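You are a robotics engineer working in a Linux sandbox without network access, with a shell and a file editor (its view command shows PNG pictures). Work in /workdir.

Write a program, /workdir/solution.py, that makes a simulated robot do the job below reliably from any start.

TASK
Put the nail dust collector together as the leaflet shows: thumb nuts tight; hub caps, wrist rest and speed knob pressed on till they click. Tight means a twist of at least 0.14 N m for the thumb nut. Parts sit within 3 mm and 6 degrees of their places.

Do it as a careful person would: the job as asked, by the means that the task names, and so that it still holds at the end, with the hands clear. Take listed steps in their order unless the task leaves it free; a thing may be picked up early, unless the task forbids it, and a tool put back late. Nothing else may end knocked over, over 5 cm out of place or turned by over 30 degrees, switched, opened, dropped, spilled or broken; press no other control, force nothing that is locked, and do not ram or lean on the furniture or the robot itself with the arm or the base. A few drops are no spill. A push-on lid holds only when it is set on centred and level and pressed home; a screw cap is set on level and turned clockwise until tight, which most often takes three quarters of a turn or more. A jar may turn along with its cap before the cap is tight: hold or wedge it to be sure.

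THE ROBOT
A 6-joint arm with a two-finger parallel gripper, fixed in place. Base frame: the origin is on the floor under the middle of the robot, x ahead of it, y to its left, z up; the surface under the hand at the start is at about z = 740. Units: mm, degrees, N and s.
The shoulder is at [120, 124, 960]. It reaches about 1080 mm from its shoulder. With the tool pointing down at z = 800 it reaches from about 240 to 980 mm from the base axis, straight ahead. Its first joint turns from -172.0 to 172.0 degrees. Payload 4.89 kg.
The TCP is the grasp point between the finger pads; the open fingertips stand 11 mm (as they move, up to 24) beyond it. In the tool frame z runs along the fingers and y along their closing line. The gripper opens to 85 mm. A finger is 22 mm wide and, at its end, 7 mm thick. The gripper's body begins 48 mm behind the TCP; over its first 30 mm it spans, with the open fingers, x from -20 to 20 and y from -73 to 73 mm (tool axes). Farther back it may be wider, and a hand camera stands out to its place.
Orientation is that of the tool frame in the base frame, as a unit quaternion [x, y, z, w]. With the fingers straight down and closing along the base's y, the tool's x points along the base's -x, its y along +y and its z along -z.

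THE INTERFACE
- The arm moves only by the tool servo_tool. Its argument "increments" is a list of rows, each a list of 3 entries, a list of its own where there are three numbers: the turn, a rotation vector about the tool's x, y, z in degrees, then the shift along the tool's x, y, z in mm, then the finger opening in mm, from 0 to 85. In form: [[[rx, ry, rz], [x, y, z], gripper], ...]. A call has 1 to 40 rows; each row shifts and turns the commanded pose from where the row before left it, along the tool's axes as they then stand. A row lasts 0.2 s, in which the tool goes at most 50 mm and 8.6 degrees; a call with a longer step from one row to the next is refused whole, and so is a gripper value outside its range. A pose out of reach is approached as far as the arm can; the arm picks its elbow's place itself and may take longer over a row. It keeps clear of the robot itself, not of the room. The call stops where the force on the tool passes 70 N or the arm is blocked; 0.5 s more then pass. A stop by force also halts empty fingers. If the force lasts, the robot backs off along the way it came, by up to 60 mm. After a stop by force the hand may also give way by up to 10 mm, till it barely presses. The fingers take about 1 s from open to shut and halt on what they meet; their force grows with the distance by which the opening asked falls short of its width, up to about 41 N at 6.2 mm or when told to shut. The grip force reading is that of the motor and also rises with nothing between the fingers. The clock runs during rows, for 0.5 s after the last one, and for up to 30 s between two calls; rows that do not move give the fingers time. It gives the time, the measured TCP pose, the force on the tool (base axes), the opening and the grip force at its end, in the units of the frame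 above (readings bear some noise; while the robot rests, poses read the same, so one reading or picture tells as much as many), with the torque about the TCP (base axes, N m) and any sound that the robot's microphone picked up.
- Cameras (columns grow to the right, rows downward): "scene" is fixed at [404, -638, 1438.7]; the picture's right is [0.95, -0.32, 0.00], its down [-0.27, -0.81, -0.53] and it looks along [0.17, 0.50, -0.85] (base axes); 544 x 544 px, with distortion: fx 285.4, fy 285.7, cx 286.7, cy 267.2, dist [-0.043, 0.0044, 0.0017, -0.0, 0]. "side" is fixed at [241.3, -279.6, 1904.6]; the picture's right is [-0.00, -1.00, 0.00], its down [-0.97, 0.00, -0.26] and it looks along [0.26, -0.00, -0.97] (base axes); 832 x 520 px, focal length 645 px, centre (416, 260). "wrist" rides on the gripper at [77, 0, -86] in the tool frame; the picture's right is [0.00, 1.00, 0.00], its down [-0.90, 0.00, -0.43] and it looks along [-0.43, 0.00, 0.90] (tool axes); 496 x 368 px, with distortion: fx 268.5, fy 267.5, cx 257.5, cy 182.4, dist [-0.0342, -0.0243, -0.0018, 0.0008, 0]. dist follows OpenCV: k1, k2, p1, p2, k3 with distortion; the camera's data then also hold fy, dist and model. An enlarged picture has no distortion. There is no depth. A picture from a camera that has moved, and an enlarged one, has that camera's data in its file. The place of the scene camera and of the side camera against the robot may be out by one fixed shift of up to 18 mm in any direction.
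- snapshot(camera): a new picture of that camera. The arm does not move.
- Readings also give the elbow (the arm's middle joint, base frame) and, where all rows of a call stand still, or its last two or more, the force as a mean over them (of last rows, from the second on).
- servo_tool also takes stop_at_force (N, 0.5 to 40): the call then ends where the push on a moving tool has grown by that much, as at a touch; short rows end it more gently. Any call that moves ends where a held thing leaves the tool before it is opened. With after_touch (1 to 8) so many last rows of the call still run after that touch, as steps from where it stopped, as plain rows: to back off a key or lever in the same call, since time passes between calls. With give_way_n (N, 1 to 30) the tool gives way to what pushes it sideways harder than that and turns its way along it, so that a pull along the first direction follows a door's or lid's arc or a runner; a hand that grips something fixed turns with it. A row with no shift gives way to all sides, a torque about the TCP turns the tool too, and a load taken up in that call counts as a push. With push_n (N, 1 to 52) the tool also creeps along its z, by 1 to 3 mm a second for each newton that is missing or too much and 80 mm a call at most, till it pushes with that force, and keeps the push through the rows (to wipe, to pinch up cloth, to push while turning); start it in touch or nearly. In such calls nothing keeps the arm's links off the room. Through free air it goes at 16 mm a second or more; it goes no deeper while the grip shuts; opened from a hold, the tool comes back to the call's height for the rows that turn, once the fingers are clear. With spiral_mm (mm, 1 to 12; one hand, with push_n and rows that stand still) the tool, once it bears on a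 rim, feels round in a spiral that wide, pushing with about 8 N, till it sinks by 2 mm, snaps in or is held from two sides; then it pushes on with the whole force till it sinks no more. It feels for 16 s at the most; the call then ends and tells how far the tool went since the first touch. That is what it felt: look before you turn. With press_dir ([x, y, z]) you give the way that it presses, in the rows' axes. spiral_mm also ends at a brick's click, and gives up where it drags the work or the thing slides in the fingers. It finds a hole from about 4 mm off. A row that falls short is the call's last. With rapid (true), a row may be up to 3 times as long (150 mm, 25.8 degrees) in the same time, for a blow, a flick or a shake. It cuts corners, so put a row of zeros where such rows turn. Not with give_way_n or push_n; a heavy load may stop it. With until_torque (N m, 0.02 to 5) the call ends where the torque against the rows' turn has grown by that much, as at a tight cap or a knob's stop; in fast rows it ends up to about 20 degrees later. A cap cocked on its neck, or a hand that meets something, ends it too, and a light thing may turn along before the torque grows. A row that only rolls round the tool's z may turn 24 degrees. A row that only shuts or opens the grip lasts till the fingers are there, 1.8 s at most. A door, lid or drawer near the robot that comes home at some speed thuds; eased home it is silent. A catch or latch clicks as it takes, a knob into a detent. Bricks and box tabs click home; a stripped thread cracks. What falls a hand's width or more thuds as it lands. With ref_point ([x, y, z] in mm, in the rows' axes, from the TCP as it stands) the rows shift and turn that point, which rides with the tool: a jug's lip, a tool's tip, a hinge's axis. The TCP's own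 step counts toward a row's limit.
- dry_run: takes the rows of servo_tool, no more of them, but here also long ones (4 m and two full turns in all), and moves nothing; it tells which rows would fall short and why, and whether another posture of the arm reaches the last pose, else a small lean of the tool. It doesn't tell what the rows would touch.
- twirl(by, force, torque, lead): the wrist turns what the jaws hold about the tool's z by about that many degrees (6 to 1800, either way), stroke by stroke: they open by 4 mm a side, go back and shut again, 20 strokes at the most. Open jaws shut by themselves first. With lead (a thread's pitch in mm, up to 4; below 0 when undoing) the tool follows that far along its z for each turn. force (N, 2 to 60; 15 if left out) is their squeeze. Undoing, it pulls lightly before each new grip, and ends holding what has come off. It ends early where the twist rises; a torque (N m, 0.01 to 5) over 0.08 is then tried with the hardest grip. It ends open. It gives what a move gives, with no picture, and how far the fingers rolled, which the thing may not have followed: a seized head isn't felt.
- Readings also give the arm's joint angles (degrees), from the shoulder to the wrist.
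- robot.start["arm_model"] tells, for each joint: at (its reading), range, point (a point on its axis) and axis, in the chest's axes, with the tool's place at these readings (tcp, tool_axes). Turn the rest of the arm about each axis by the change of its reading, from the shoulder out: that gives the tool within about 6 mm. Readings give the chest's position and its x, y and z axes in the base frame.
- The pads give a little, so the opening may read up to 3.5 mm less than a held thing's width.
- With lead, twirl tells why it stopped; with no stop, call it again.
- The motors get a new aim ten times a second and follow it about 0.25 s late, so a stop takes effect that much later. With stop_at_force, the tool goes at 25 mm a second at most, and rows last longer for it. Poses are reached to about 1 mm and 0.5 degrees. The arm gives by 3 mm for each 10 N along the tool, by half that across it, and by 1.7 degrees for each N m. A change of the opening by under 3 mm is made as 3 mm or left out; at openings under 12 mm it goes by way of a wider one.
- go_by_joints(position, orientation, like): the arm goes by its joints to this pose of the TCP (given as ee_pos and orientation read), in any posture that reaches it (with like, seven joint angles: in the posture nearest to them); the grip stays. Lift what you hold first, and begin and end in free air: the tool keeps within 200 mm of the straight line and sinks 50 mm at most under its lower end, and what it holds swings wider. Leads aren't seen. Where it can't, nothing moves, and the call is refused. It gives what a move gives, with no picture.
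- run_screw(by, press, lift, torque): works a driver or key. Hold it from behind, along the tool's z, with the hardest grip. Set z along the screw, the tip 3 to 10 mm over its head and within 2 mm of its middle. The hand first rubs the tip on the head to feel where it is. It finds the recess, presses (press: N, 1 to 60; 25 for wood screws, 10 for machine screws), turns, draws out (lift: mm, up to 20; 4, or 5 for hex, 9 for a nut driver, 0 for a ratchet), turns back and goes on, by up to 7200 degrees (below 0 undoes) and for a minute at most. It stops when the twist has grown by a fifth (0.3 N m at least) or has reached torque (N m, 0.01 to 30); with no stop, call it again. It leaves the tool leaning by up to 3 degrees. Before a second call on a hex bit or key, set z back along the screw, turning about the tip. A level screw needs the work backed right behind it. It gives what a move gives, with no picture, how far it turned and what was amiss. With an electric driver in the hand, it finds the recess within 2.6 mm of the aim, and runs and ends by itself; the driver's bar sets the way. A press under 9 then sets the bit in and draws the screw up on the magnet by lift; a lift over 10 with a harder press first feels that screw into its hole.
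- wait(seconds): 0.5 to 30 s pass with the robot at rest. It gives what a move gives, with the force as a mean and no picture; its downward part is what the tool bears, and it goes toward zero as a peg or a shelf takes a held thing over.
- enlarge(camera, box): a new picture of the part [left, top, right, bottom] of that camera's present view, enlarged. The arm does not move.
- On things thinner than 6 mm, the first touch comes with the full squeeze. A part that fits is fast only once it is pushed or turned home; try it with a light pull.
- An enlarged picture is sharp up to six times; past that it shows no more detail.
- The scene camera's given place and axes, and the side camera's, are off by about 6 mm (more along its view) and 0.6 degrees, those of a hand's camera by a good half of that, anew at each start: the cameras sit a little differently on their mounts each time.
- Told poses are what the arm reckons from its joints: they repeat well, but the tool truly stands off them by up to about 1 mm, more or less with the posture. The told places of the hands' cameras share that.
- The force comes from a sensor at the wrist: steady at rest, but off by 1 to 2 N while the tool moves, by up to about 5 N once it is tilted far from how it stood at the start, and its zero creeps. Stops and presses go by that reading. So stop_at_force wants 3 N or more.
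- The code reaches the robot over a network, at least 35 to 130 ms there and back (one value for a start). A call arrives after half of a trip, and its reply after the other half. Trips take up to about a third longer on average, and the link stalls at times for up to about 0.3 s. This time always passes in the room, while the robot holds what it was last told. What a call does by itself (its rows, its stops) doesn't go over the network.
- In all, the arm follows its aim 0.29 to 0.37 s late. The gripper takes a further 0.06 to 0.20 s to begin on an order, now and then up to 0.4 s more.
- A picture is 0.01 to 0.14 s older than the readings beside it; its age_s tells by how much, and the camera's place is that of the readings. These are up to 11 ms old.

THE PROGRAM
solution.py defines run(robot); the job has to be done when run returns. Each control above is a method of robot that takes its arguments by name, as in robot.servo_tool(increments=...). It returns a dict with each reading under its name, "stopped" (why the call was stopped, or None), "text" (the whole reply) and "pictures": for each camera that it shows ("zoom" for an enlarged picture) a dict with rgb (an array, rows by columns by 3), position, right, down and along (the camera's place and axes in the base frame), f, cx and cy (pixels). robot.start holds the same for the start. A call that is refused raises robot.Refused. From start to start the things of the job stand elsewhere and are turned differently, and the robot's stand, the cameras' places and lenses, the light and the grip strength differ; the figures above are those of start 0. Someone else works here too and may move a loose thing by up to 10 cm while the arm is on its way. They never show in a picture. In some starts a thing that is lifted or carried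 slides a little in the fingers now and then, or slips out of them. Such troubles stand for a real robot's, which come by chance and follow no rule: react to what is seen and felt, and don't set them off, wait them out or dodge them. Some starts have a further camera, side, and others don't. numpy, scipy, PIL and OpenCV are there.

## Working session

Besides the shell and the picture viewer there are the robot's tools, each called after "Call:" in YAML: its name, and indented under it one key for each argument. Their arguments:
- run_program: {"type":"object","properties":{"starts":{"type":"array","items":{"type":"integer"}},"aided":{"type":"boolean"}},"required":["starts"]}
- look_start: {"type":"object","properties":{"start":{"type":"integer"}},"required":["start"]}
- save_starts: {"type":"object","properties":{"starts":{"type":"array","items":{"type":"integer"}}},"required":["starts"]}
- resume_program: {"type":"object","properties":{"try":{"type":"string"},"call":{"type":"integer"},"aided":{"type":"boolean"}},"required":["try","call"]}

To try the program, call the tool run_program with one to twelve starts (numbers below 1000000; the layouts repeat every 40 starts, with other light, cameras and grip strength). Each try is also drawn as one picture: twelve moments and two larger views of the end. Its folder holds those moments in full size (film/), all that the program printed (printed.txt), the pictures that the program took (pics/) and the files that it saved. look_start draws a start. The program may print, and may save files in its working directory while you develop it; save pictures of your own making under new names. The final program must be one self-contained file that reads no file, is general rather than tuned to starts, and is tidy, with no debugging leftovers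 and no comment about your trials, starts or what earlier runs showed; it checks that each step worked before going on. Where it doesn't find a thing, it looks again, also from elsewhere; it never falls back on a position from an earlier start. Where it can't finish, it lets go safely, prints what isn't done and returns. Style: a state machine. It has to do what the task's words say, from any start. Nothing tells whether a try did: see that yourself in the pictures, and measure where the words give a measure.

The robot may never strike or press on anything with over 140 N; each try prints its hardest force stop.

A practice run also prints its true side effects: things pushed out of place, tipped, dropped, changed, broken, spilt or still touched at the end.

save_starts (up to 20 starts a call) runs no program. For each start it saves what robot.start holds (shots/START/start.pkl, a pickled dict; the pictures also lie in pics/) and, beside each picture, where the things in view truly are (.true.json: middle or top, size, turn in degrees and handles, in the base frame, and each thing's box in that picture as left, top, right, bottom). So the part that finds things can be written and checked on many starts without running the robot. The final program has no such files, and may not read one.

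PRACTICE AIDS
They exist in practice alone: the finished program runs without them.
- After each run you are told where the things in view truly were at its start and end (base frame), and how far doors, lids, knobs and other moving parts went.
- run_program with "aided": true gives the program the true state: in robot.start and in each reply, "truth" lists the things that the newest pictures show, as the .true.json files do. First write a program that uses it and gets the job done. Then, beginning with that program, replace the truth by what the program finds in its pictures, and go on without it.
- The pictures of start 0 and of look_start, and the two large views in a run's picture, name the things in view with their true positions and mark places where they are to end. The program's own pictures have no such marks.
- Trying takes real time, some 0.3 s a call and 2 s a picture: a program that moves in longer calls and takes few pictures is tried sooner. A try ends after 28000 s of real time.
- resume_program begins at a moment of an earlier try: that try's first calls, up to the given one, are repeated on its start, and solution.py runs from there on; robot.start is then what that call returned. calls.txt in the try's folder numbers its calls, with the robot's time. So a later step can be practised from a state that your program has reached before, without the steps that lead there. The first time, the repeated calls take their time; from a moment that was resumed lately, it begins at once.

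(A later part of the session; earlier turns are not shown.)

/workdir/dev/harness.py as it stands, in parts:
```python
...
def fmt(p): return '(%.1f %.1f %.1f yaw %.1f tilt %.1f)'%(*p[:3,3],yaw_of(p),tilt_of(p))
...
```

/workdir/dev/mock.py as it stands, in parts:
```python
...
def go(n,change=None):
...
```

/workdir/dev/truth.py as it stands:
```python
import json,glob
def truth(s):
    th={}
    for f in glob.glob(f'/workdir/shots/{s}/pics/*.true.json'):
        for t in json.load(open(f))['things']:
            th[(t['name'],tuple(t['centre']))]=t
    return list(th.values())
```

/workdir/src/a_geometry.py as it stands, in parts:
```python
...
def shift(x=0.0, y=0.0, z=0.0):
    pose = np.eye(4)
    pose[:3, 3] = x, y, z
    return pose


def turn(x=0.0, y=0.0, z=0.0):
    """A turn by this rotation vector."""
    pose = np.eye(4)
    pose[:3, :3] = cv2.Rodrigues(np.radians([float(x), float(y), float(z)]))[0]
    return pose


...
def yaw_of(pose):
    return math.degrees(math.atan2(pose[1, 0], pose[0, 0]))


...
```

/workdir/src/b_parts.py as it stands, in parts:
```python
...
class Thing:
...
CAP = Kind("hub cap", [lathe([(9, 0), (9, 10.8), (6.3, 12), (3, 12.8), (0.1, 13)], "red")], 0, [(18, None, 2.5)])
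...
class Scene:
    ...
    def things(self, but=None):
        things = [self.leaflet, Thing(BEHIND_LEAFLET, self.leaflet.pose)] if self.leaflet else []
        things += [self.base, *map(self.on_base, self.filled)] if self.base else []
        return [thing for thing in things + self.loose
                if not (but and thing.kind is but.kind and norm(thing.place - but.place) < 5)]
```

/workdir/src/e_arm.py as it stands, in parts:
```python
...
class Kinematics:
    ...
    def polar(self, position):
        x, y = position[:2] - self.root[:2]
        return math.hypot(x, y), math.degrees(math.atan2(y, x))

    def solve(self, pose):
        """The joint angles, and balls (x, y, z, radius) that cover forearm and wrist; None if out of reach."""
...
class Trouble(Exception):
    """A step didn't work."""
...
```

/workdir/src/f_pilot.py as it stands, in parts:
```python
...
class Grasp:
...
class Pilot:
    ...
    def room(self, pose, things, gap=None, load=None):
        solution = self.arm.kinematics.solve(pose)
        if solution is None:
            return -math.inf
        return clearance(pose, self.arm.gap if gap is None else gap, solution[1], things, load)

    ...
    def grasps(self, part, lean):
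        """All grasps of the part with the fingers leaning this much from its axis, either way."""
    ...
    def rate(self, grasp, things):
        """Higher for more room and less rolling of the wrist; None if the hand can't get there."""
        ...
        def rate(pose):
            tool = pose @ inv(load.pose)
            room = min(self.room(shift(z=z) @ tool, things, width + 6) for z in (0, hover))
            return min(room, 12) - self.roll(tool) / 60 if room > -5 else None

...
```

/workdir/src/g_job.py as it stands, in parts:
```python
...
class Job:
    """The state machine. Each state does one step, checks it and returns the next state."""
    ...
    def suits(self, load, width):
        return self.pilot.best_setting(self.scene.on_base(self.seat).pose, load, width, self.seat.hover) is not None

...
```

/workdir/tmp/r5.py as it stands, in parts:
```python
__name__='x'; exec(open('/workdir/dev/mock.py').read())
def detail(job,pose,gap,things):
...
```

```bash
cd /workdir && cat dev/harness.py dev/devrun.py dev/mock.py dev/lib.py dev/showfits.py dev/ed.py tmp/x1.py; ls; ls runs | tail -5
```

```text
# ================= development harness (not part of the final program)
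import pickle, base64, zlib, time, traceback
NAMES={'dust collector base':'BASE','fan motor':'MOTOR','fan rotor':'ROTOR','fan duct':'DUCT','pleated filter':'FILTER','grille':'GRILLE','hub cap':'CAP','thumb nut':'NUT','wrist rest':'REST','speed knob':'KNOB'}
def truth_things(T):
    return [Thing(globals()[NAMES[t['name']]],flat(t['centre'][0],t['centre'][1],t['foot_top_z'][0],t['yaw'])) for t in T if t['name'] in NAMES]
KINDS={k.name:k for k in list(globals().values()) if isinstance(k,Kind)}
def _kind(name,gap=None): return KINDS[name] if name!='hand' else hand_kind(gap)
def fmt(p): return '(%.1f %.1f %.1f yaw %.1f tilt %.1f)'%(*p[:3,3],yaw_of(p),tilt_of(p))
def pack(x):
    """objects -> plain data"""
    if isinstance(x,Kind): return ('K',x.name,next((g for g,k in _hands.items() if k is x),None))
    if isinstance(x,(Thing,Seat,Grasp,View)): return ('O',type(x).__name__,id(x),{k:pack(v) for k,v in vars(x).items() if k not in('tones','shares','clear')})
    if isinstance(x,list): return [pack(v) for v in x]
    if isinstance(x,dict): return {k:pack(v) for k,v in x.items()}
    return x
def unpack(x,memo):
    if isinstance(x,tuple) and x and isinstance(x[0],str) and x[0]=='K': return _kind(x[1],x[2])
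    if isinstance(x,tuple) and x and isinstance(x[0],str) and x[0]=='O':
        if x[2] not in memo:
            o=object.__new__(globals()[x[1]]); memo[x[2]]=o; o.__dict__.update({k:unpack(v,memo) for k,v in x[3].items()})
            if x[1]=='View' and 'hand' in vars(o): o.hiding=[Thing(o.hand.kind,o.told@inv(CAMERA))]
        return memo[x[2]]
    if isinstance(x,list): return [unpack(v,memo) for v in x]
    if isinstance(x,dict): return {k:unpack(v,memo) for k,v in x.items()}
    return x
def overlay(view,thing,others,scale=1):
    im=cv2.resize(view.rgb,None,fx=scale,fy=scale,interpolation=cv2.INTER_CUBIC).copy()
    o=Outline(view,thing,others,0.6)
    if o.count:
        off,found=o.edges(); ok=found&(abs(off)<0.9+0.2/o.pixel)
        for p,k in zip(view.project(o.points),ok): cv2.circle(im,tuple(int(round(a)) for a in (p+.5)*scale-.5),1,(255,255,0) if k else (255,0,255),-1)
    return im
class Spy:
    def __init__(s,robot,n=0):
        s._r=robot; s.start=robot.start; s.Refused=robot.Refused; s.n=n; s.truth=robot.start.get('truth',[]); s.seen=list(s.truth); s.verbose=False; s.history=[]; s.job=None
    def __getattr__(s,name):
        def call(**kw):
            r=getattr(s._r,name)(**kw); s.n+=1
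            if r.get('pictures') and 'truth' in r: s.truth=r['truth']; s.seen+=r['truth']; s.history.append((s.n,r['truth']))
            opts={k:v for k,v in kw.items() if k not in('increments','camera','box')}
            if 'ee_pos' in r and (opts or r['stopped'] or r.get('heard') or s.verbose):
                extra={k:v for k,v in r.items() if k not in STD and 'joints allow' not in k and not k.startswith('stopped')}
                j=s.job
                if j and j.arm.load and j.todo:
                    P=shift(*r['ee_pos']); P[:3,:3]=Rotation.from_quat(r['orientation']).as_matrix(); extra['h']=round(float((P@j.arm.load.pose)[2,3]-TABLE_Z-j.seat.pose[2,3]),1)
                print('   #%d %s %s z=%.1f F=%s T=%s gap=%.1f stop=%s %s'%(s.n,name,opts,r['ee_pos'][2],list(map(float,r['contact_force'])),list(map(float,r['torque'])),r['finger_gap'],(r['stopped'] or '').split('; the commanded')[0].replace('the force on the tool changed by as much as was asked','TOUCH').replace('stopped in ',''),extra))
                if name=='twirl' and s.verbose: s.text=r['text']; print('      TEXT',' | '.join(l for l in r['text'].split('\n') if l.split(':')[0] not in STD and not l.startswith('truth'))[:500])
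            return r
        return call
STD={'time','ee_pos','orientation','contact_force','torque','finger_gap','grip_force','joint angles','elbow','chest position','chest axes','stopped','text','pictures','truth','mean force'}
FITS=[]; SPY=[None]
_fit=fit
def logged_fit(views,thing,others,spread,frame=None):
    t0=time.time(); t,q=_fit(views,thing,others,spread,frame); spy=SPY[0]
    c=[x for x in spy.truth if NAMES.get(x['name']) and globals()[NAMES[x['name']]] is t.kind]; tr=''
    if c:
        mid=apply(t.pose,(0,0,t.kind.height/2)); x=min(c,key=lambda x:norm(mid-x['centre'])); tr='err %s yaw %.1f truetilt %s'%((mid-x['centre']).round(1),wrap(yaw_of(t.pose)-x['yaw'],t.kind.period) if t.kind.period else 0,x['tilt'])
    if SPY[1] not in('survey','inventory','search'): print('   fit%d %s %s q=%.2f moved %s %s %.2fs'%(len(FITS),t.kind.name,fmt(t.pose),q,steps_of(inv(thing.pose)@t.pose).round(1),tr,time.time()-t0))
    if SPY[1] not in('survey','inventory','search'): FITS.append(pack(dict(views=list(views),thing=thing,others=list(others),spread=spread,frame=frame,result=t,q=q,truth=spy.truth,call=spy.n,state=SPY[1] if len(SPY)>1 else '')))
    return t,q
def save_state(job):
    return pack(dict(job={k:v for k,v in vars(job).items() if k not in('arm','scene','eye','pilot','scout','robot','views')},scene=dict(vars(job.scene)),mount=job.eye.mount,load=job.arm.load,opening=job.arm.opening,aim=job.arm.aim))
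def load_state(job,d):
    d=unpack(d,{}); vars(job).update(d['job']); vars(job.scene).update(d['scene']); job.eye.mount=d['mount']; job.arm.load=d['load']; job.arm.opening=d['opening']; job.arm.aim=d['aim']

def truth_line(spy,kind):
    return ['%s c=%s yaw=%s tilt=%s'%(x['name'],x['centre'],x['yaw'],x['tilt']) for x in spy.truth if NAMES.get(x['name']) and globals()[NAMES[x['name']]].name==kind.name]
def run(robot):
    global fit,print
    import builtins; log=open('log.txt','w',buffering=1); print=lambda *a: builtins.print(*a,file=log)
    fit=logged_fit
    blob=pickle.loads(zlib.decompress(base64.b64decode(RESUME))) if RESUME else None
    spy=Spy(robot,blob['call'] if blob else 0); SPY[:]=[spy,'']
    if blob: spy.start=dict(blob['start'],**{k:v for k,v in robot.start.items() if k!='pictures'}); spy.start.update(blob['readings'])
    job=Job(spy); state=job.survey
    if blob: load_state(job,blob['state']); state=getattr(job,blob['next'])
    p=robot.start if not blob else blob['start']
    small=dict(p,pictures={'wrist':dict(p['pictures']['wrist'],rgb=np.zeros_like(p['pictures']['wrist']['rgb']))}); small.pop('truth',None); small.pop('text',None)
    points={}; t0=time.time(); job.MOST_SETBACKS=SETBACKS; searches=[]
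    take=job.scout.take_stock
    def take_stock(seats,views,patch):
        before=pack(dict(views=list(views),patch=patch,scene=dict(vars(job.scene)),todo=list(seats),call=spy.n,truth=spy.seen[-150:],whereabouts=job.whereabouts))
        r=take(seats,views,patch); searches.append(before)
        print('   stock',r,len(job.scene.loose),'of',len(seats)); return r
    job.scout.take_stock=take_stock
    try:
        while state:
            SPY[1]=state.__name__
            points[spy.n,state.__name__]=dict(call=spy.n,next=state.__name__,state=save_state(job),start=small,readings={k:v for k,v in job.arm.reply.items() if k not in('truth','text','pictures')})
            print('#%d %s %s t=%.0f real=%.0f'%(spy.n,state.__name__,job.todo[0].kind.name if job.todo else '',job.arm.reply['time'],time.time()-t0), 'height %.1f'%job.height() if job.arm.load and state.__name__ in('press','screw','release') else '', 'lean %d'%job.grasp.lean if state.__name__=='set_down' else '')
            if STOP and STOP(job,state): break
            spy.job=job
            state=job.step(state)
    except Exception: print(traceback.format_exc()); builtins.print(traceback.format_exc()[-300:])
    builtins.print('END #%d'%spy.n,SPY[1],'left',len(job.todo),'setbacks',job.setbacks)
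    pickle.dump(points,open('points.pkl','wb')); pickle.dump(FITS,open('fits.pkl','wb')); pickle.dump(searches,open('searches.pkl','wb')); pickle.dump(spy.history,open('history.pkl','wb'))
"""planning-only mock: perfect arm, perfect sight"""
exec(open('/workdir/dev/lib.py').read())
from truth import truth
LF=pickle.load(open('/workdir/tmp/leaflets.pkl','rb'))
class Mock:
    class Refused(Exception): pass
    def __init__(s,n):
        s.start=pickle.load(open('/workdir/shots/%d/start.pkl'%n,'rb')); s.r={k:v for k,v in s.start.items()}; s.t=0; s.job=None
        s.pose=shift(*s.r['ee_pos']); s.pose[:3,:3]=Rotation.from_quat(s.r['orientation']).as_matrix(); s.gap=85; s.least=99
    def reply(s,**kw):
        sol=s.job.arm.kinematics.solve(s.pose); j=list(np.insert(sol[0],2,0)) if sol else s.r['joint angles']
        s.r=dict(s.r,ee_pos=s.pose[:3,3].tolist(),orientation=Rotation.from_matrix(s.pose[:3,:3]).as_quat().tolist(),finger_gap=s.gap,stopped=None,time=s.t,heard='snap'); s.r['joint angles']=j; s.r.update(kw); return s.r
    def servo_tool(s,increments,**kw):
        for rot,tr,g in increments:
            if norm(tr)>50 or norm(rot)>8.6: raise Exception('long row %s %s'%(rot,tr))
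            s.pose=s.pose@nudge([*tr,*rot]); s.t+=.2
            if not s.job.arm.kinematics.solve(s.pose): s.bad.add(s.state)
        s.gap=max(g,s.job.grasp.width) if s.job.grasp and (s.job.arm.load or s.state=='pick') else g; s.t+=.6
        return s.reply()
    def twirl(s,by,**kw):
        s.gap=30; s.t+=by/16
        return s.reply(**{'fingers rolled':by if s.state=='screw' else 20,'stopped':None if s.state=='screw' else 'torque asked'})
    def snapshot(s,**kw): return {'pictures':{'wrist':s.start['pictures']['wrist'],'zoom':s.start['pictures']['wrist']}}
    enlarge=snapshot
fit=lambda views,thing,others,spread,frame=None:(thing,1.0)
likeness=lambda *a:(1,1)
calibrate=lambda views,base,others:(np.eye(4),base,1.0)
def go(n,change=None):
    m=Mock(n); job=Job(m); m.job=job; m.bad=set(); T=truth_things(truth(n)); job.MOST_SETBACKS=0
    b=[t for t in T if t.kind is BASE][0]
    if n in LF: L=LF[n]
    else: L=flat(max(t.skin[:,0].max() for t in T if abs(t.place[1]-b.place[1])<230)+12,b.place[1],740)
    T.append(Thing(LEAFLET,L))
    if change: change(T)
    def spot(kind,views,patch,least=0):
        c=[t for t in T if t.kind is kind]
        if c: T.remove(c[0]); return c[0]
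    job.scout.spot=spot; state=job.survey; notes=[]; t0=time.time(); slow=(0,'')
    scan=job.scout.scan
    def sc(poses,things=()):
        v=scan(poses,things); notes.append('v%d'%len(v)); return v
    job.scout.scan=sc
    while state:
        m.state=state.__name__; t1=time.time()
        if m.state=='set_down': notes.append('%s lean %d w%d'%(job.part.kind.name,job.grasp.lean,job.grasp.width))
        if m.state=='report' and not job.todo: break
        state=job.step(state); slow=max(slow,(round(time.time()-t1,1),m.state))
    print(n,len(T),'left',len(job.todo),'t=%.0f cpu %.0f'%(m.t,time.time()-t0),slow,notes,m.bad or '',flush=True)
if __name__=='__main__':
    for n in map(int,sys.argv[1:]): go(n)
import sys,glob; sys.path.insert(0,'/workdir/dev')
for f in sorted(glob.glob('/workdir/src/[a-g]_*.py'))+['/workdir/dev/harness.py']: exec(compile(open(f).read(),f,'exec'))
from mont import mont
def rundir(r): r=str(r).split(":"); return glob.glob("/workdir/runs/%03d_start%s"%(int(r[0]),r[1] if len(r)>1 else "*"))[0]
def loadfits(r): return [unpack(f,{}) for f in pickle.load(open(rundir(r)+'/fits.pkl','rb'))]
exec(open('/workdir/dev/lib.py').read())
F=loadfits(sys.argv[1]); idx=[int(a) for a in sys.argv[2:]] or range(len(F)); ims=[];L=[]
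for i in idx:
    f=F[i]
    for v in f['views'][:2]: ims.append(overlay(v,f['result'],f['others'])); L.append('%d %s %s q=%.2f'%(i,f['state'],f['thing'].kind.name,f['q']))
mont(ims,4 if len(ims)<13 else 6,'/workdir/tmp/a.png',labels=L,scale=1 if len(ims)<13 else .67)
def edit(f,*pairs):
    f='/workdir/'+f; s=open(f).read()
    for a,b in pairs:
        assert a in s,(f,a)
        s=s.replace(a,b)
    open(f,'w').write(s)
def between(f,a,b,new):
    f='/workdir/'+f; s=open(f).read(); i=s.index(a); j=s.index(b,i) if b else len(s)
    open(f,'w').write(s[:i]+new+s[j:])

_inv=Job.inventory
def inventory(self):
    _inv(self)
    far=[p for p in self.scene.loose if self.arm.kinematics.polar(p.place)[0]>925]
    self.queue=sorted(far,key=lambda p:p.kind is not GRILLE)
    return self.choose
def choose(self):
    if self.part is not None and self.part.kind is GRILLE and self.arm.kinematics.polar(self.part.place)[0]>925:
        self.part=[p for p in self.scene.loose if p.kind is GRILLE][0]; return self.locate
    if not self.queue: return self.finish
    q=self.queue.pop(0); self.part=min([p for p in self.scene.loose if p.kind is q.kind],key=lambda p:norm(p.place-q.place)); return self.locate
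_loc=Job.locate
def pick(self):
    return _pick(self) if self.grasp.lean else self.choose
_pick=Job.pick
Job.inventory=inventory; Job.choose=choose; Job.pick=pick; Job.suits=lambda *a: True
build.py
dev
pics
runs
shots
solution.py
src
start0
tmp
013_start25
013_start29
013_start30
013_start35
013_start38
```

```bash
cd /workdir && cat > tmp/m38.py <<'EOF'
import sys; n=int(sys.argv[1]); sys.argv=sys.argv[:1]
src=open('/workdir/dev/mock.py').read().replace("if __name__=='__main__':","if 0:")
exec(src)
_pg=Job.plan_grasp
def pg(self):
    try: 
        g=_pg(self)
        if g.lean and self.part.kind is CAP: raise Trouble('lean cap')
        return g
    except Trouble:
        P=self.pilot; part=self.part; things=self.scene.things(but=part)
        print(part.kind.name,fmt(part.pose),self.arm.kinematics.polar(part.place))
        for t in things:
            if norm(t.place-part.place)<300: print('  ',t.kind.name,fmt(t.pose))
        for lean in (0,30,45):
            k=0
            for pose,width in P.grasps(part,lean):
                g=Grasp(pose,width,width+10,lean,part.kind.height+12)
                if not self.arm.kinematics.solve(pose): continue
                k+=1
                if lean and k%4: continue
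                print(lean,'yaw %.0f'%yaw_of(pose@turn(y=180)),[ (round(P.room(p,things,g.opening),1), min(things,key=lambda t:P.room(p,[t],g.opening)).kind.name) for p in (g.pose,g.above,shift(z=20)@pose)],P.rate(g,things), round(P.room(pose,[part],g.opening),1), self.suits(Thing(part.kind,inv(pose)@part.pose),width) if not lean else '')
        raise SystemExit
Job.plan_grasp=pg
go(n)
EOF
timeout 200 python3 tmp/m38.py 38; timeout 200 python3 tmp/m38.py 16
```

```text
thumb nut (824.0 -723.0 740.0 yaw 149.0 tilt 0.0) (1051.8634987487683, -43.42832451591793)
   leaflet (835.5 -463.3 740.0 yaw 0.1 tilt 0.0)
   stand and wall (835.5 -463.3 740.0 yaw 0.1 tilt 0.0)
   fan motor (630.4 -517.9 752.0 yaw 178.0 tilt 0.0)
   fan rotor (630.4 -517.9 778.0 yaw 178.0 tilt 0.0)
   hub cap (630.4 -517.9 796.0 yaw 133.0 tilt 0.0)
   thumb nut (660.2 -582.0 838.0 yaw -17.0 tilt 0.0)
45 yaw 164 [(np.float64(-21.8), 'thumb nut'), (np.float64(-3.6), 'thumb nut'), (np.float64(-1.8), 'thumb nut')] None 5.3 
45 yaw -61 [(np.float64(-18.7), 'grille'), (np.float64(-13.9), 'grille'), (np.float64(-11.7), 'grille')] None 5.3 
45 yaw -41 [(np.float64(-26.8), 'base'), (np.float64(-12.9), 'grille'), (np.float64(-11.8), 'thumb nut')] None 5.2 
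45 yaw -21 [(np.float64(-24.9), 'thumb nut'), (np.float64(-6.9), 'thumb nut'), (np.float64(-4.9), 'thumb nut')] None 5.2 
45 yaw 114 [(np.float64(-26.7), 'thumb nut'), (np.float64(-12.9), 'grille'), (np.float64(-10.7), 'thumb nut')] None 5.2 
hub cap (805.0 -214.0 740.0 yaw 69.0 tilt 0.0) (775.0436697373897, -16.005307459111194)
   leaflet (891.8 -392.0 740.0 yaw 0.0 tilt 0.0)
   stand and wall (891.8 -392.0 740.0 yaw 0.0 tilt 0.0)
   base (740.0 -392.0 740.0 yaw -95.0 tilt 0.0)
   fan motor (762.9 -440.2 752.0 yaw -95.0 tilt 0.0)
   fan motor (770.9 -348.5 752.0 yaw 175.0 tilt 0.0)
   fan rotor (762.9 -440.2 778.0 yaw -65.0 tilt 0.0)
   fan rotor (770.9 -348.5 778.0 yaw -170.0 tilt 0.0)
   hub cap (762.9 -440.2 796.0 yaw 130.0 tilt 0.0)
   fan duct (782.0 -85.0 740.0 yaw -90.0 tilt 0.0)
   filter (641.0 -39.0 740.0 yaw 111.0 tilt 0.0)
   thumb nut (870.0 -193.0 740.0 yaw 5.0 tilt 0.0)
   thumb nut (867.0 -442.0 740.0 yaw 17.0 tilt 0.0)
   thumb nut (599.0 -409.0 740.0 yaw -135.0 tilt 0.0)
0 yaw 69 [(np.float64(-8.1), 'fan duct'), (np.float64(-0.7), 'fan duct'), (np.float64(-0.7), 'fan duct')] None 5.5 True
0 yaw 84 [(np.float64(-8.1), 'fan duct'), (np.float64(9.2), 'fan duct'), (np.float64(8.9), 'fan duct')] None 5.5 True
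0 yaw 99 [(np.float64(-8.1), 'fan duct'), (np.float64(8.4), 'fan duct'), (np.float64(8.4), 'fan duct')] None 5.5 True
0 yaw 114 [(np.float64(-8.1), 'fan duct'), (np.float64(0.7), 'fan duct'), (np.float64(0.5), 'fan duct')] None 5.5 True
0 yaw 129 [(np.float64(-8.1), 'fan duct'), (np.float64(-0.3), 'fan duct'), (np.float64(-1.0), 'fan duct')] None 5.5 True
0 yaw 144 [(np.float64(-8.1), 'fan duct'), (np.float64(-0.6), 'fan duct'), (np.float64(-0.6), 'fan duct')] None 5.5 True
0 yaw 174 [(np.float64(-8.1), 'fan duct'), (np.float64(-0.9), 'fan duct'), (np.float64(-0.9), 'fan duct')] None 5.5 True
0 yaw -171 [(np.float64(-8.1), 'fan duct'), (np.float64(-1.0), 'fan duct'), (np.float64(-1.0), 'fan duct')] None 5.5 True
0 yaw -156 [(np.float64(-8.1), 'fan duct'), (np.float64(-0.2), 'fan duct'), (np.float64(-0.2), 'fan duct')] None 5.5 True
0 yaw -141 [(np.float64(-8.1), 'fan duct'), (np.float64(-0.5), 'fan duct'), (np.float64(-0.5), 'fan duct')] None 5.5 True
0 yaw -126 [(np.float64(-8.1), 'fan duct'), (np.float64(-1.0), 'fan duct'), (np.float64(-1.0), 'fan duct')] None 5.5 True
0 yaw -111 [(np.float64(-8.1), 'fan duct'), (np.float64(-0.7), 'fan duct'), (np.float64(-0.7), 'fan duct')] None 5.5 True
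0 yaw -96 [(np.float64(-8.1), 'fan duct'), (np.float64(9.2), 'fan duct'), (np.float64(8.9), 'fan duct')] None 5.5 True
0 yaw -81 [(np.float64(-8.1), 'fan duct'), (np.float64(8.7), 'fan duct'), (np.float64(8.7), 'fan duct')] None 5.5 True
0 yaw -66 [(np.float64(-8.1), 'fan duct'), (np.float64(0.9), 'fan duct'), (np.float64(0.9), 'fan duct')] None 5.5 True
0 yaw -51 [(np.float64(-8.1), 'fan duct'), (np.float64(-1.0), 'fan duct'), (np.float64(-1.0), 'fan duct')] None 5.5 True
0 yaw -36 [(np.float64(-8.1), 'fan duct'), (np.float64(-0.6), 'fan duct'), (np.float64(-0.6), 'fan duct')] None 5.5 True
0 yaw -21 [(np.float64(-8.1), 'fan duct'), (np.float64(-0.9), 'fan duct'), (np.float64(-0.9), 'fan duct')] None 5.5 True
0 yaw -6 [(np.float64(-8.1), 'fan duct'), (np.float64(-0.9), 'fan duct'), (np.float64(-0.9), 'fan duct')] None 5.5 True
0 yaw 9 [(np.float64(-8.1), 'fan duct'), (np.float64(-0.5), 'fan duct'), (np.float64(-0.5), 'fan duct')] None 5.5 True
0 yaw 24 [(np.float64(-8.1), 'fan duct'), (np.float64(-0.2), 'fan duct'), (np.float64(-0.2), 'fan duct')] None 5.5 True
0 yaw 39 [(np.float64(-8.1), 'fan duct'), (np.float64(-0.8), 'fan duct'), (np.float64(-0.8), 'fan duct')] None 5.5 True
0 yaw 54 [(np.float64(-8.1), 'fan duct'), (np.float64(-1.0), 'fan duct'), (np.float64(-1.0), 'fan duct')] None 5.5 True
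30 yaw 74 [(np.float64(-17.9), 'fan duct'), (np.float64(-1.0), 'fan duct'), (np.float64(-1.1), 'fan duct')] None 5.1 
30 yaw 84 [(np.float64(-17.9), 'fan duct'), (np.float64(-1.0), 'fan duct'), (np.float64(-0.9), 'fan duct')] None 5.1 
30 yaw 94 [(np.float64(-17.9), 'fan duct'), (np.float64(-1.0), 'fan duct'), (np.float64(-0.9), 'fan duct')] None 5.1 
30 yaw 104 [(np.float64(-17.9), 'fan duct'), (np.float64(-1.1), 'fan duct'), (np.float64(-0.9), 'fan duct')] None 5.1 
30 yaw 114 [(np.float64(-17.9), 'fan duct'), (np.float64(-0.7), 'fan duct'), (np.float64(-0.8), 'fan duct')] None 5.1 
30 yaw 124 [(np.float64(-17.9), 'fan duct'), (np.float64(-0.9), 'fan duct'), (np.float64(-1.1), 'fan duct')] None 5.1 
30 yaw 134 [(np.float64(-17.9), 'fan duct'), (np.float64(-1.1), 'fan duct'), (np.float64(-1.0), 'fan duct')] None 5.1 
30 yaw 164 [(np.float64(-17.9), 'fan duct'), (np.float64(-1.1), 'fan duct'), (np.float64(-0.5), 'fan duct')] None 5.1 
30 yaw 174 [(np.float64(-14.2), 'fan duct'), (np.float64(-0.8), 'fan duct'), (np.float64(-0.9), 'fan duct')] None 5.1 
30 yaw -176 [(np.float64(-5.2), 'fan duct'), (np.float64(-1.0), 'fan duct'), (np.float64(-0.9), 'fan duct')] None 5.1 
30 yaw -166 [(np.float64(-0.7), 'fan duct'), (np.float64(-1.1), 'fan duct'), (np.float64(-0.7), 'fan duct')] None 5.1 
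30 yaw -156 [(np.float64(-1.1), 'fan duct'), (np.float64(-0.1), 'fan duct'), (np.float64(-1.1), 'fan duct')] None 5.1 
30 yaw -146 [(np.float64(-5.7), 'base'), (np.float64(-4.6), 'base'), (np.float64(-1.8), 'base')] None 5.1 
30 yaw -136 [(np.float64(-20.8), 'base'), (np.float64(-8.7), 'base'), (np.float64(-12.6), 'base')] None 5.1 
30 yaw -126 [(np.float64(-20.2), 'base'), (np.float64(-8.6), 'base'), (np.float64(-12.1), 'base')] None 5.1 
30 yaw -116 [(np.float64(-6.6), 'base'), (np.float64(-4.3), 'base'), (np.float64(-2.7), 'base')] None 5.1 
30 yaw -106 [(np.float64(-14.3), 'base'), (np.float64(-11.1), 'base'), (np.float64(-8.2), 'base')] None 5.1 
30 yaw -96 [(np.float64(-20.1), 'base'), (np.float64(-18.2), 'base'), (np.float64(-12.3), 'base')] None 5.1 
30 yaw -86 [(np.float64(-21.8), 'base'), (np.float64(-21.2), 'base'), (np.float64(-13.5), 'base')] None 5.1 
30 yaw -76 [(np.float64(-18.7), 'base'), (np.float64(-16.3), 'base'), (np.float64(-11.3), 'base')] None 5.1 
30 yaw -66 [(np.float64(-12.1), 'base'), (np.float64(-8.8), 'base'), (np.float64(-6.6), 'base')] None 5.1 
30 yaw -56 [(np.float64(-3.9), 'base'), (np.float64(-1.3), 'base'), (np.float64(-0.9), 'base')] None 5.1 
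30 yaw -46 [(np.float64(-2.1), 'base'), (np.float64(-1.0), 'base'), (np.float64(1.4), 'base')] None 5.1 
30 yaw -36 [(np.float64(0.4), 'base'), (-inf, 'leaflet'), (np.float64(0.4), 'base')] None 5.1 
30 yaw -26 [(np.float64(-1.0), 'fan duct'), (-inf, 'leaflet'), (np.float64(-0.5), 'fan duct')] None 5.1 
30 yaw -16 [(np.float64(-0.9), 'fan duct'), (-inf, 'leaflet'), (np.float64(-0.9), 'fan duct')] None 5.1 
30 yaw -6 [(np.float64(-3.4), 'fan duct'), (-inf, 'leaflet'), (np.float64(-0.8), 'fan duct')] None 5.1 
30 yaw 4 [(np.float64(-12.4), 'fan duct'), (-inf, 'leaflet'), (np.float64(-1.1), 'fan duct')] None 5.1 
30 yaw 14 [(np.float64(-17.9), 'fan duct'), (np.float64(-1.1), 'fan duct'), (np.float64(-1.0), 'fan duct')] None 5.1 
30 yaw 24 [(np.float64(-17.9), 'fan duct'), (np.float64(-1.1), 'fan duct'), (np.float64(-0.9), 'fan duct')] None 5.1 
30 yaw 34 [(np.float64(-17.9), 'fan duct'), (np.float64(-1.0), 'fan duct'), (np.float64(-0.9), 'fan duct')] None 5.1 
30 yaw 44 [(np.float64(-17.9), 'fan duct'), (np.float64(-1.0), 'fan duct'), (np.float64(-1.0), 'fan duct')] None 5.1 
30 yaw 54 [(np.float64(-17.9), 'fan duct'), (np.float64(-1.0), 'fan duct'), (np.float64(-0.8), 'fan duct')] None 5.1 
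30 yaw 64 [(np.float64(-17.9), 'fan duct'), (np.float64(-0.8), 'fan duct'), (np.float64(-0.8), 'fan duct')] None 5.1 
45 yaw 74 [(np.float64(-33.8), 'fan duct'), (np.float64(-17.1), 'fan duct'), (np.float64(-16.8), 'fan duct')] None 5.1 
45 yaw 84 [(np.float64(-25.4), 'fan duct'), (np.float64(-17.7), 'fan duct'), (np.float64(-15.8), 'fan duct')] None 5.1 
45 yaw 94 [(np.float64(-13.3), 'fan duct'), (np.float64(-10.8), 'fan duct'), (np.float64(-12.1), 'fan duct')] None 5.0 
45 yaw 104 [(np.float64(-13.3), 'fan duct'), (np.float64(-1.1), 'fan duct'), (np.float64(-3.0), 'fan duct')] None 5.0 
45 yaw 119 [(np.float64(-15.1), 'fan duct'), (np.float64(-19.1), 'fan duct'), (np.float64(-15.1), 'fan duct')] None 5.1 
45 yaw 139 [(np.float64(-29.2), 'fan duct'), (np.float64(-16.2), 'fan duct'), (np.float64(-13.8), 'fan duct')] None 5.1 
45 yaw 174 [(np.float64(-16.8), 'fan duct'), (np.float64(-16.2), 'fan duct'), (np.float64(-13.8), 'fan duct')] None 5.1 
45 yaw -166 [(np.float64(-1.0), 'fan duct'), (np.float64(-0.5), 'fan duct'), (np.float64(-1.0), 'fan duct')] None 5.1 
45 yaw -146 [(np.float64(-5.3), 'fan duct'), (-inf, 'leaflet'), (np.float64(-5.3), 'fan duct')] None 5.0 
45 yaw -136 [(np.float64(-13.7), 'fan duct'), (np.float64(-1.0), 'fan duct'), (np.float64(-13.7), 'fan duct')] None 5.0 
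45 yaw -126 [(np.float64(-23.7), 'fan duct'), (np.float64(-13.4), 'fan duct'), (np.float64(-13.8), 'fan duct')] None 5.1 
45 yaw -116 [(np.float64(-33.8), 'fan duct'), (np.float64(-16.2), 'fan duct'), (np.float64(-13.8), 'fan duct')] None 5.1 
45 yaw -106 [(np.float64(-33.8), 'fan duct'), (np.float64(-16.2), 'fan duct'), (np.float64(-15.1), 'fan duct')] None 5.1 
45 yaw -96 [(np.float64(-25.4), 'fan duct'), (np.float64(-18.9), 'fan duct'), (np.float64(-18.5), 'fan duct')] None 5.1 
45 yaw -86 [(np.float64(-18.1), 'fan duct'), (np.float64(-10.8), 'fan duct'), (np.float64(-18.1), 'fan duct')] None 5.0 
45 yaw -76 [(np.float64(-21.9), 'fan duct'), (np.float64(-4.7), 'fan duct'), (np.float64(-21.9), 'fan duct')] None 5.0 
45 yaw -66 [(np.float64(-28.2), 'fan duct'), (np.float64(-20.6), 'fan duct'), (np.float64(-27.7), 'fan duct')] None 5.1 
45 yaw -46 [(np.float64(-24.6), 'fan duct'), (np.float64(-16.2), 'fan duct'), (np.float64(-13.8), 'fan duct')] None 5.1 
45 yaw -26 [(np.float64(-33.8), 'fan duct'), (np.float64(-16.2), 'fan duct'), (np.float64(-13.8), 'fan duct')] None 5.0 
45 yaw -6 [(np.float64(-16.8), 'fan duct'), (np.float64(-16.2), 'fan duct'), (np.float64(-13.8), 'fan duct')] None 5.1 
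45 yaw 14 [(np.float64(-11.7), 'base'), (np.float64(-4.5), 'base'), (np.float64(-2.2), 'base')] None 5.1 
45 yaw 34 [(np.float64(-22.2), 'base'), (np.float64(-20.5), 'base'), (np.float64(-18.3), 'base')] None 5.0 
45 yaw 44 [(np.float64(-28.6), 'base'), (np.float64(-36.4), 'base'), (np.float64(-27.9), 'base')] None 5.0 
45 yaw 54 [(np.float64(-28.2), 'base'), (np.float64(-35.6), 'base'), (np.float64(-27.6), 'base')] None 5.1 
45 yaw 64 [(np.float64(-20.9), 'fan rotor'), (np.float64(-19.7), 'base'), (np.float64(-17.7), 'base')] None 5.1 
```

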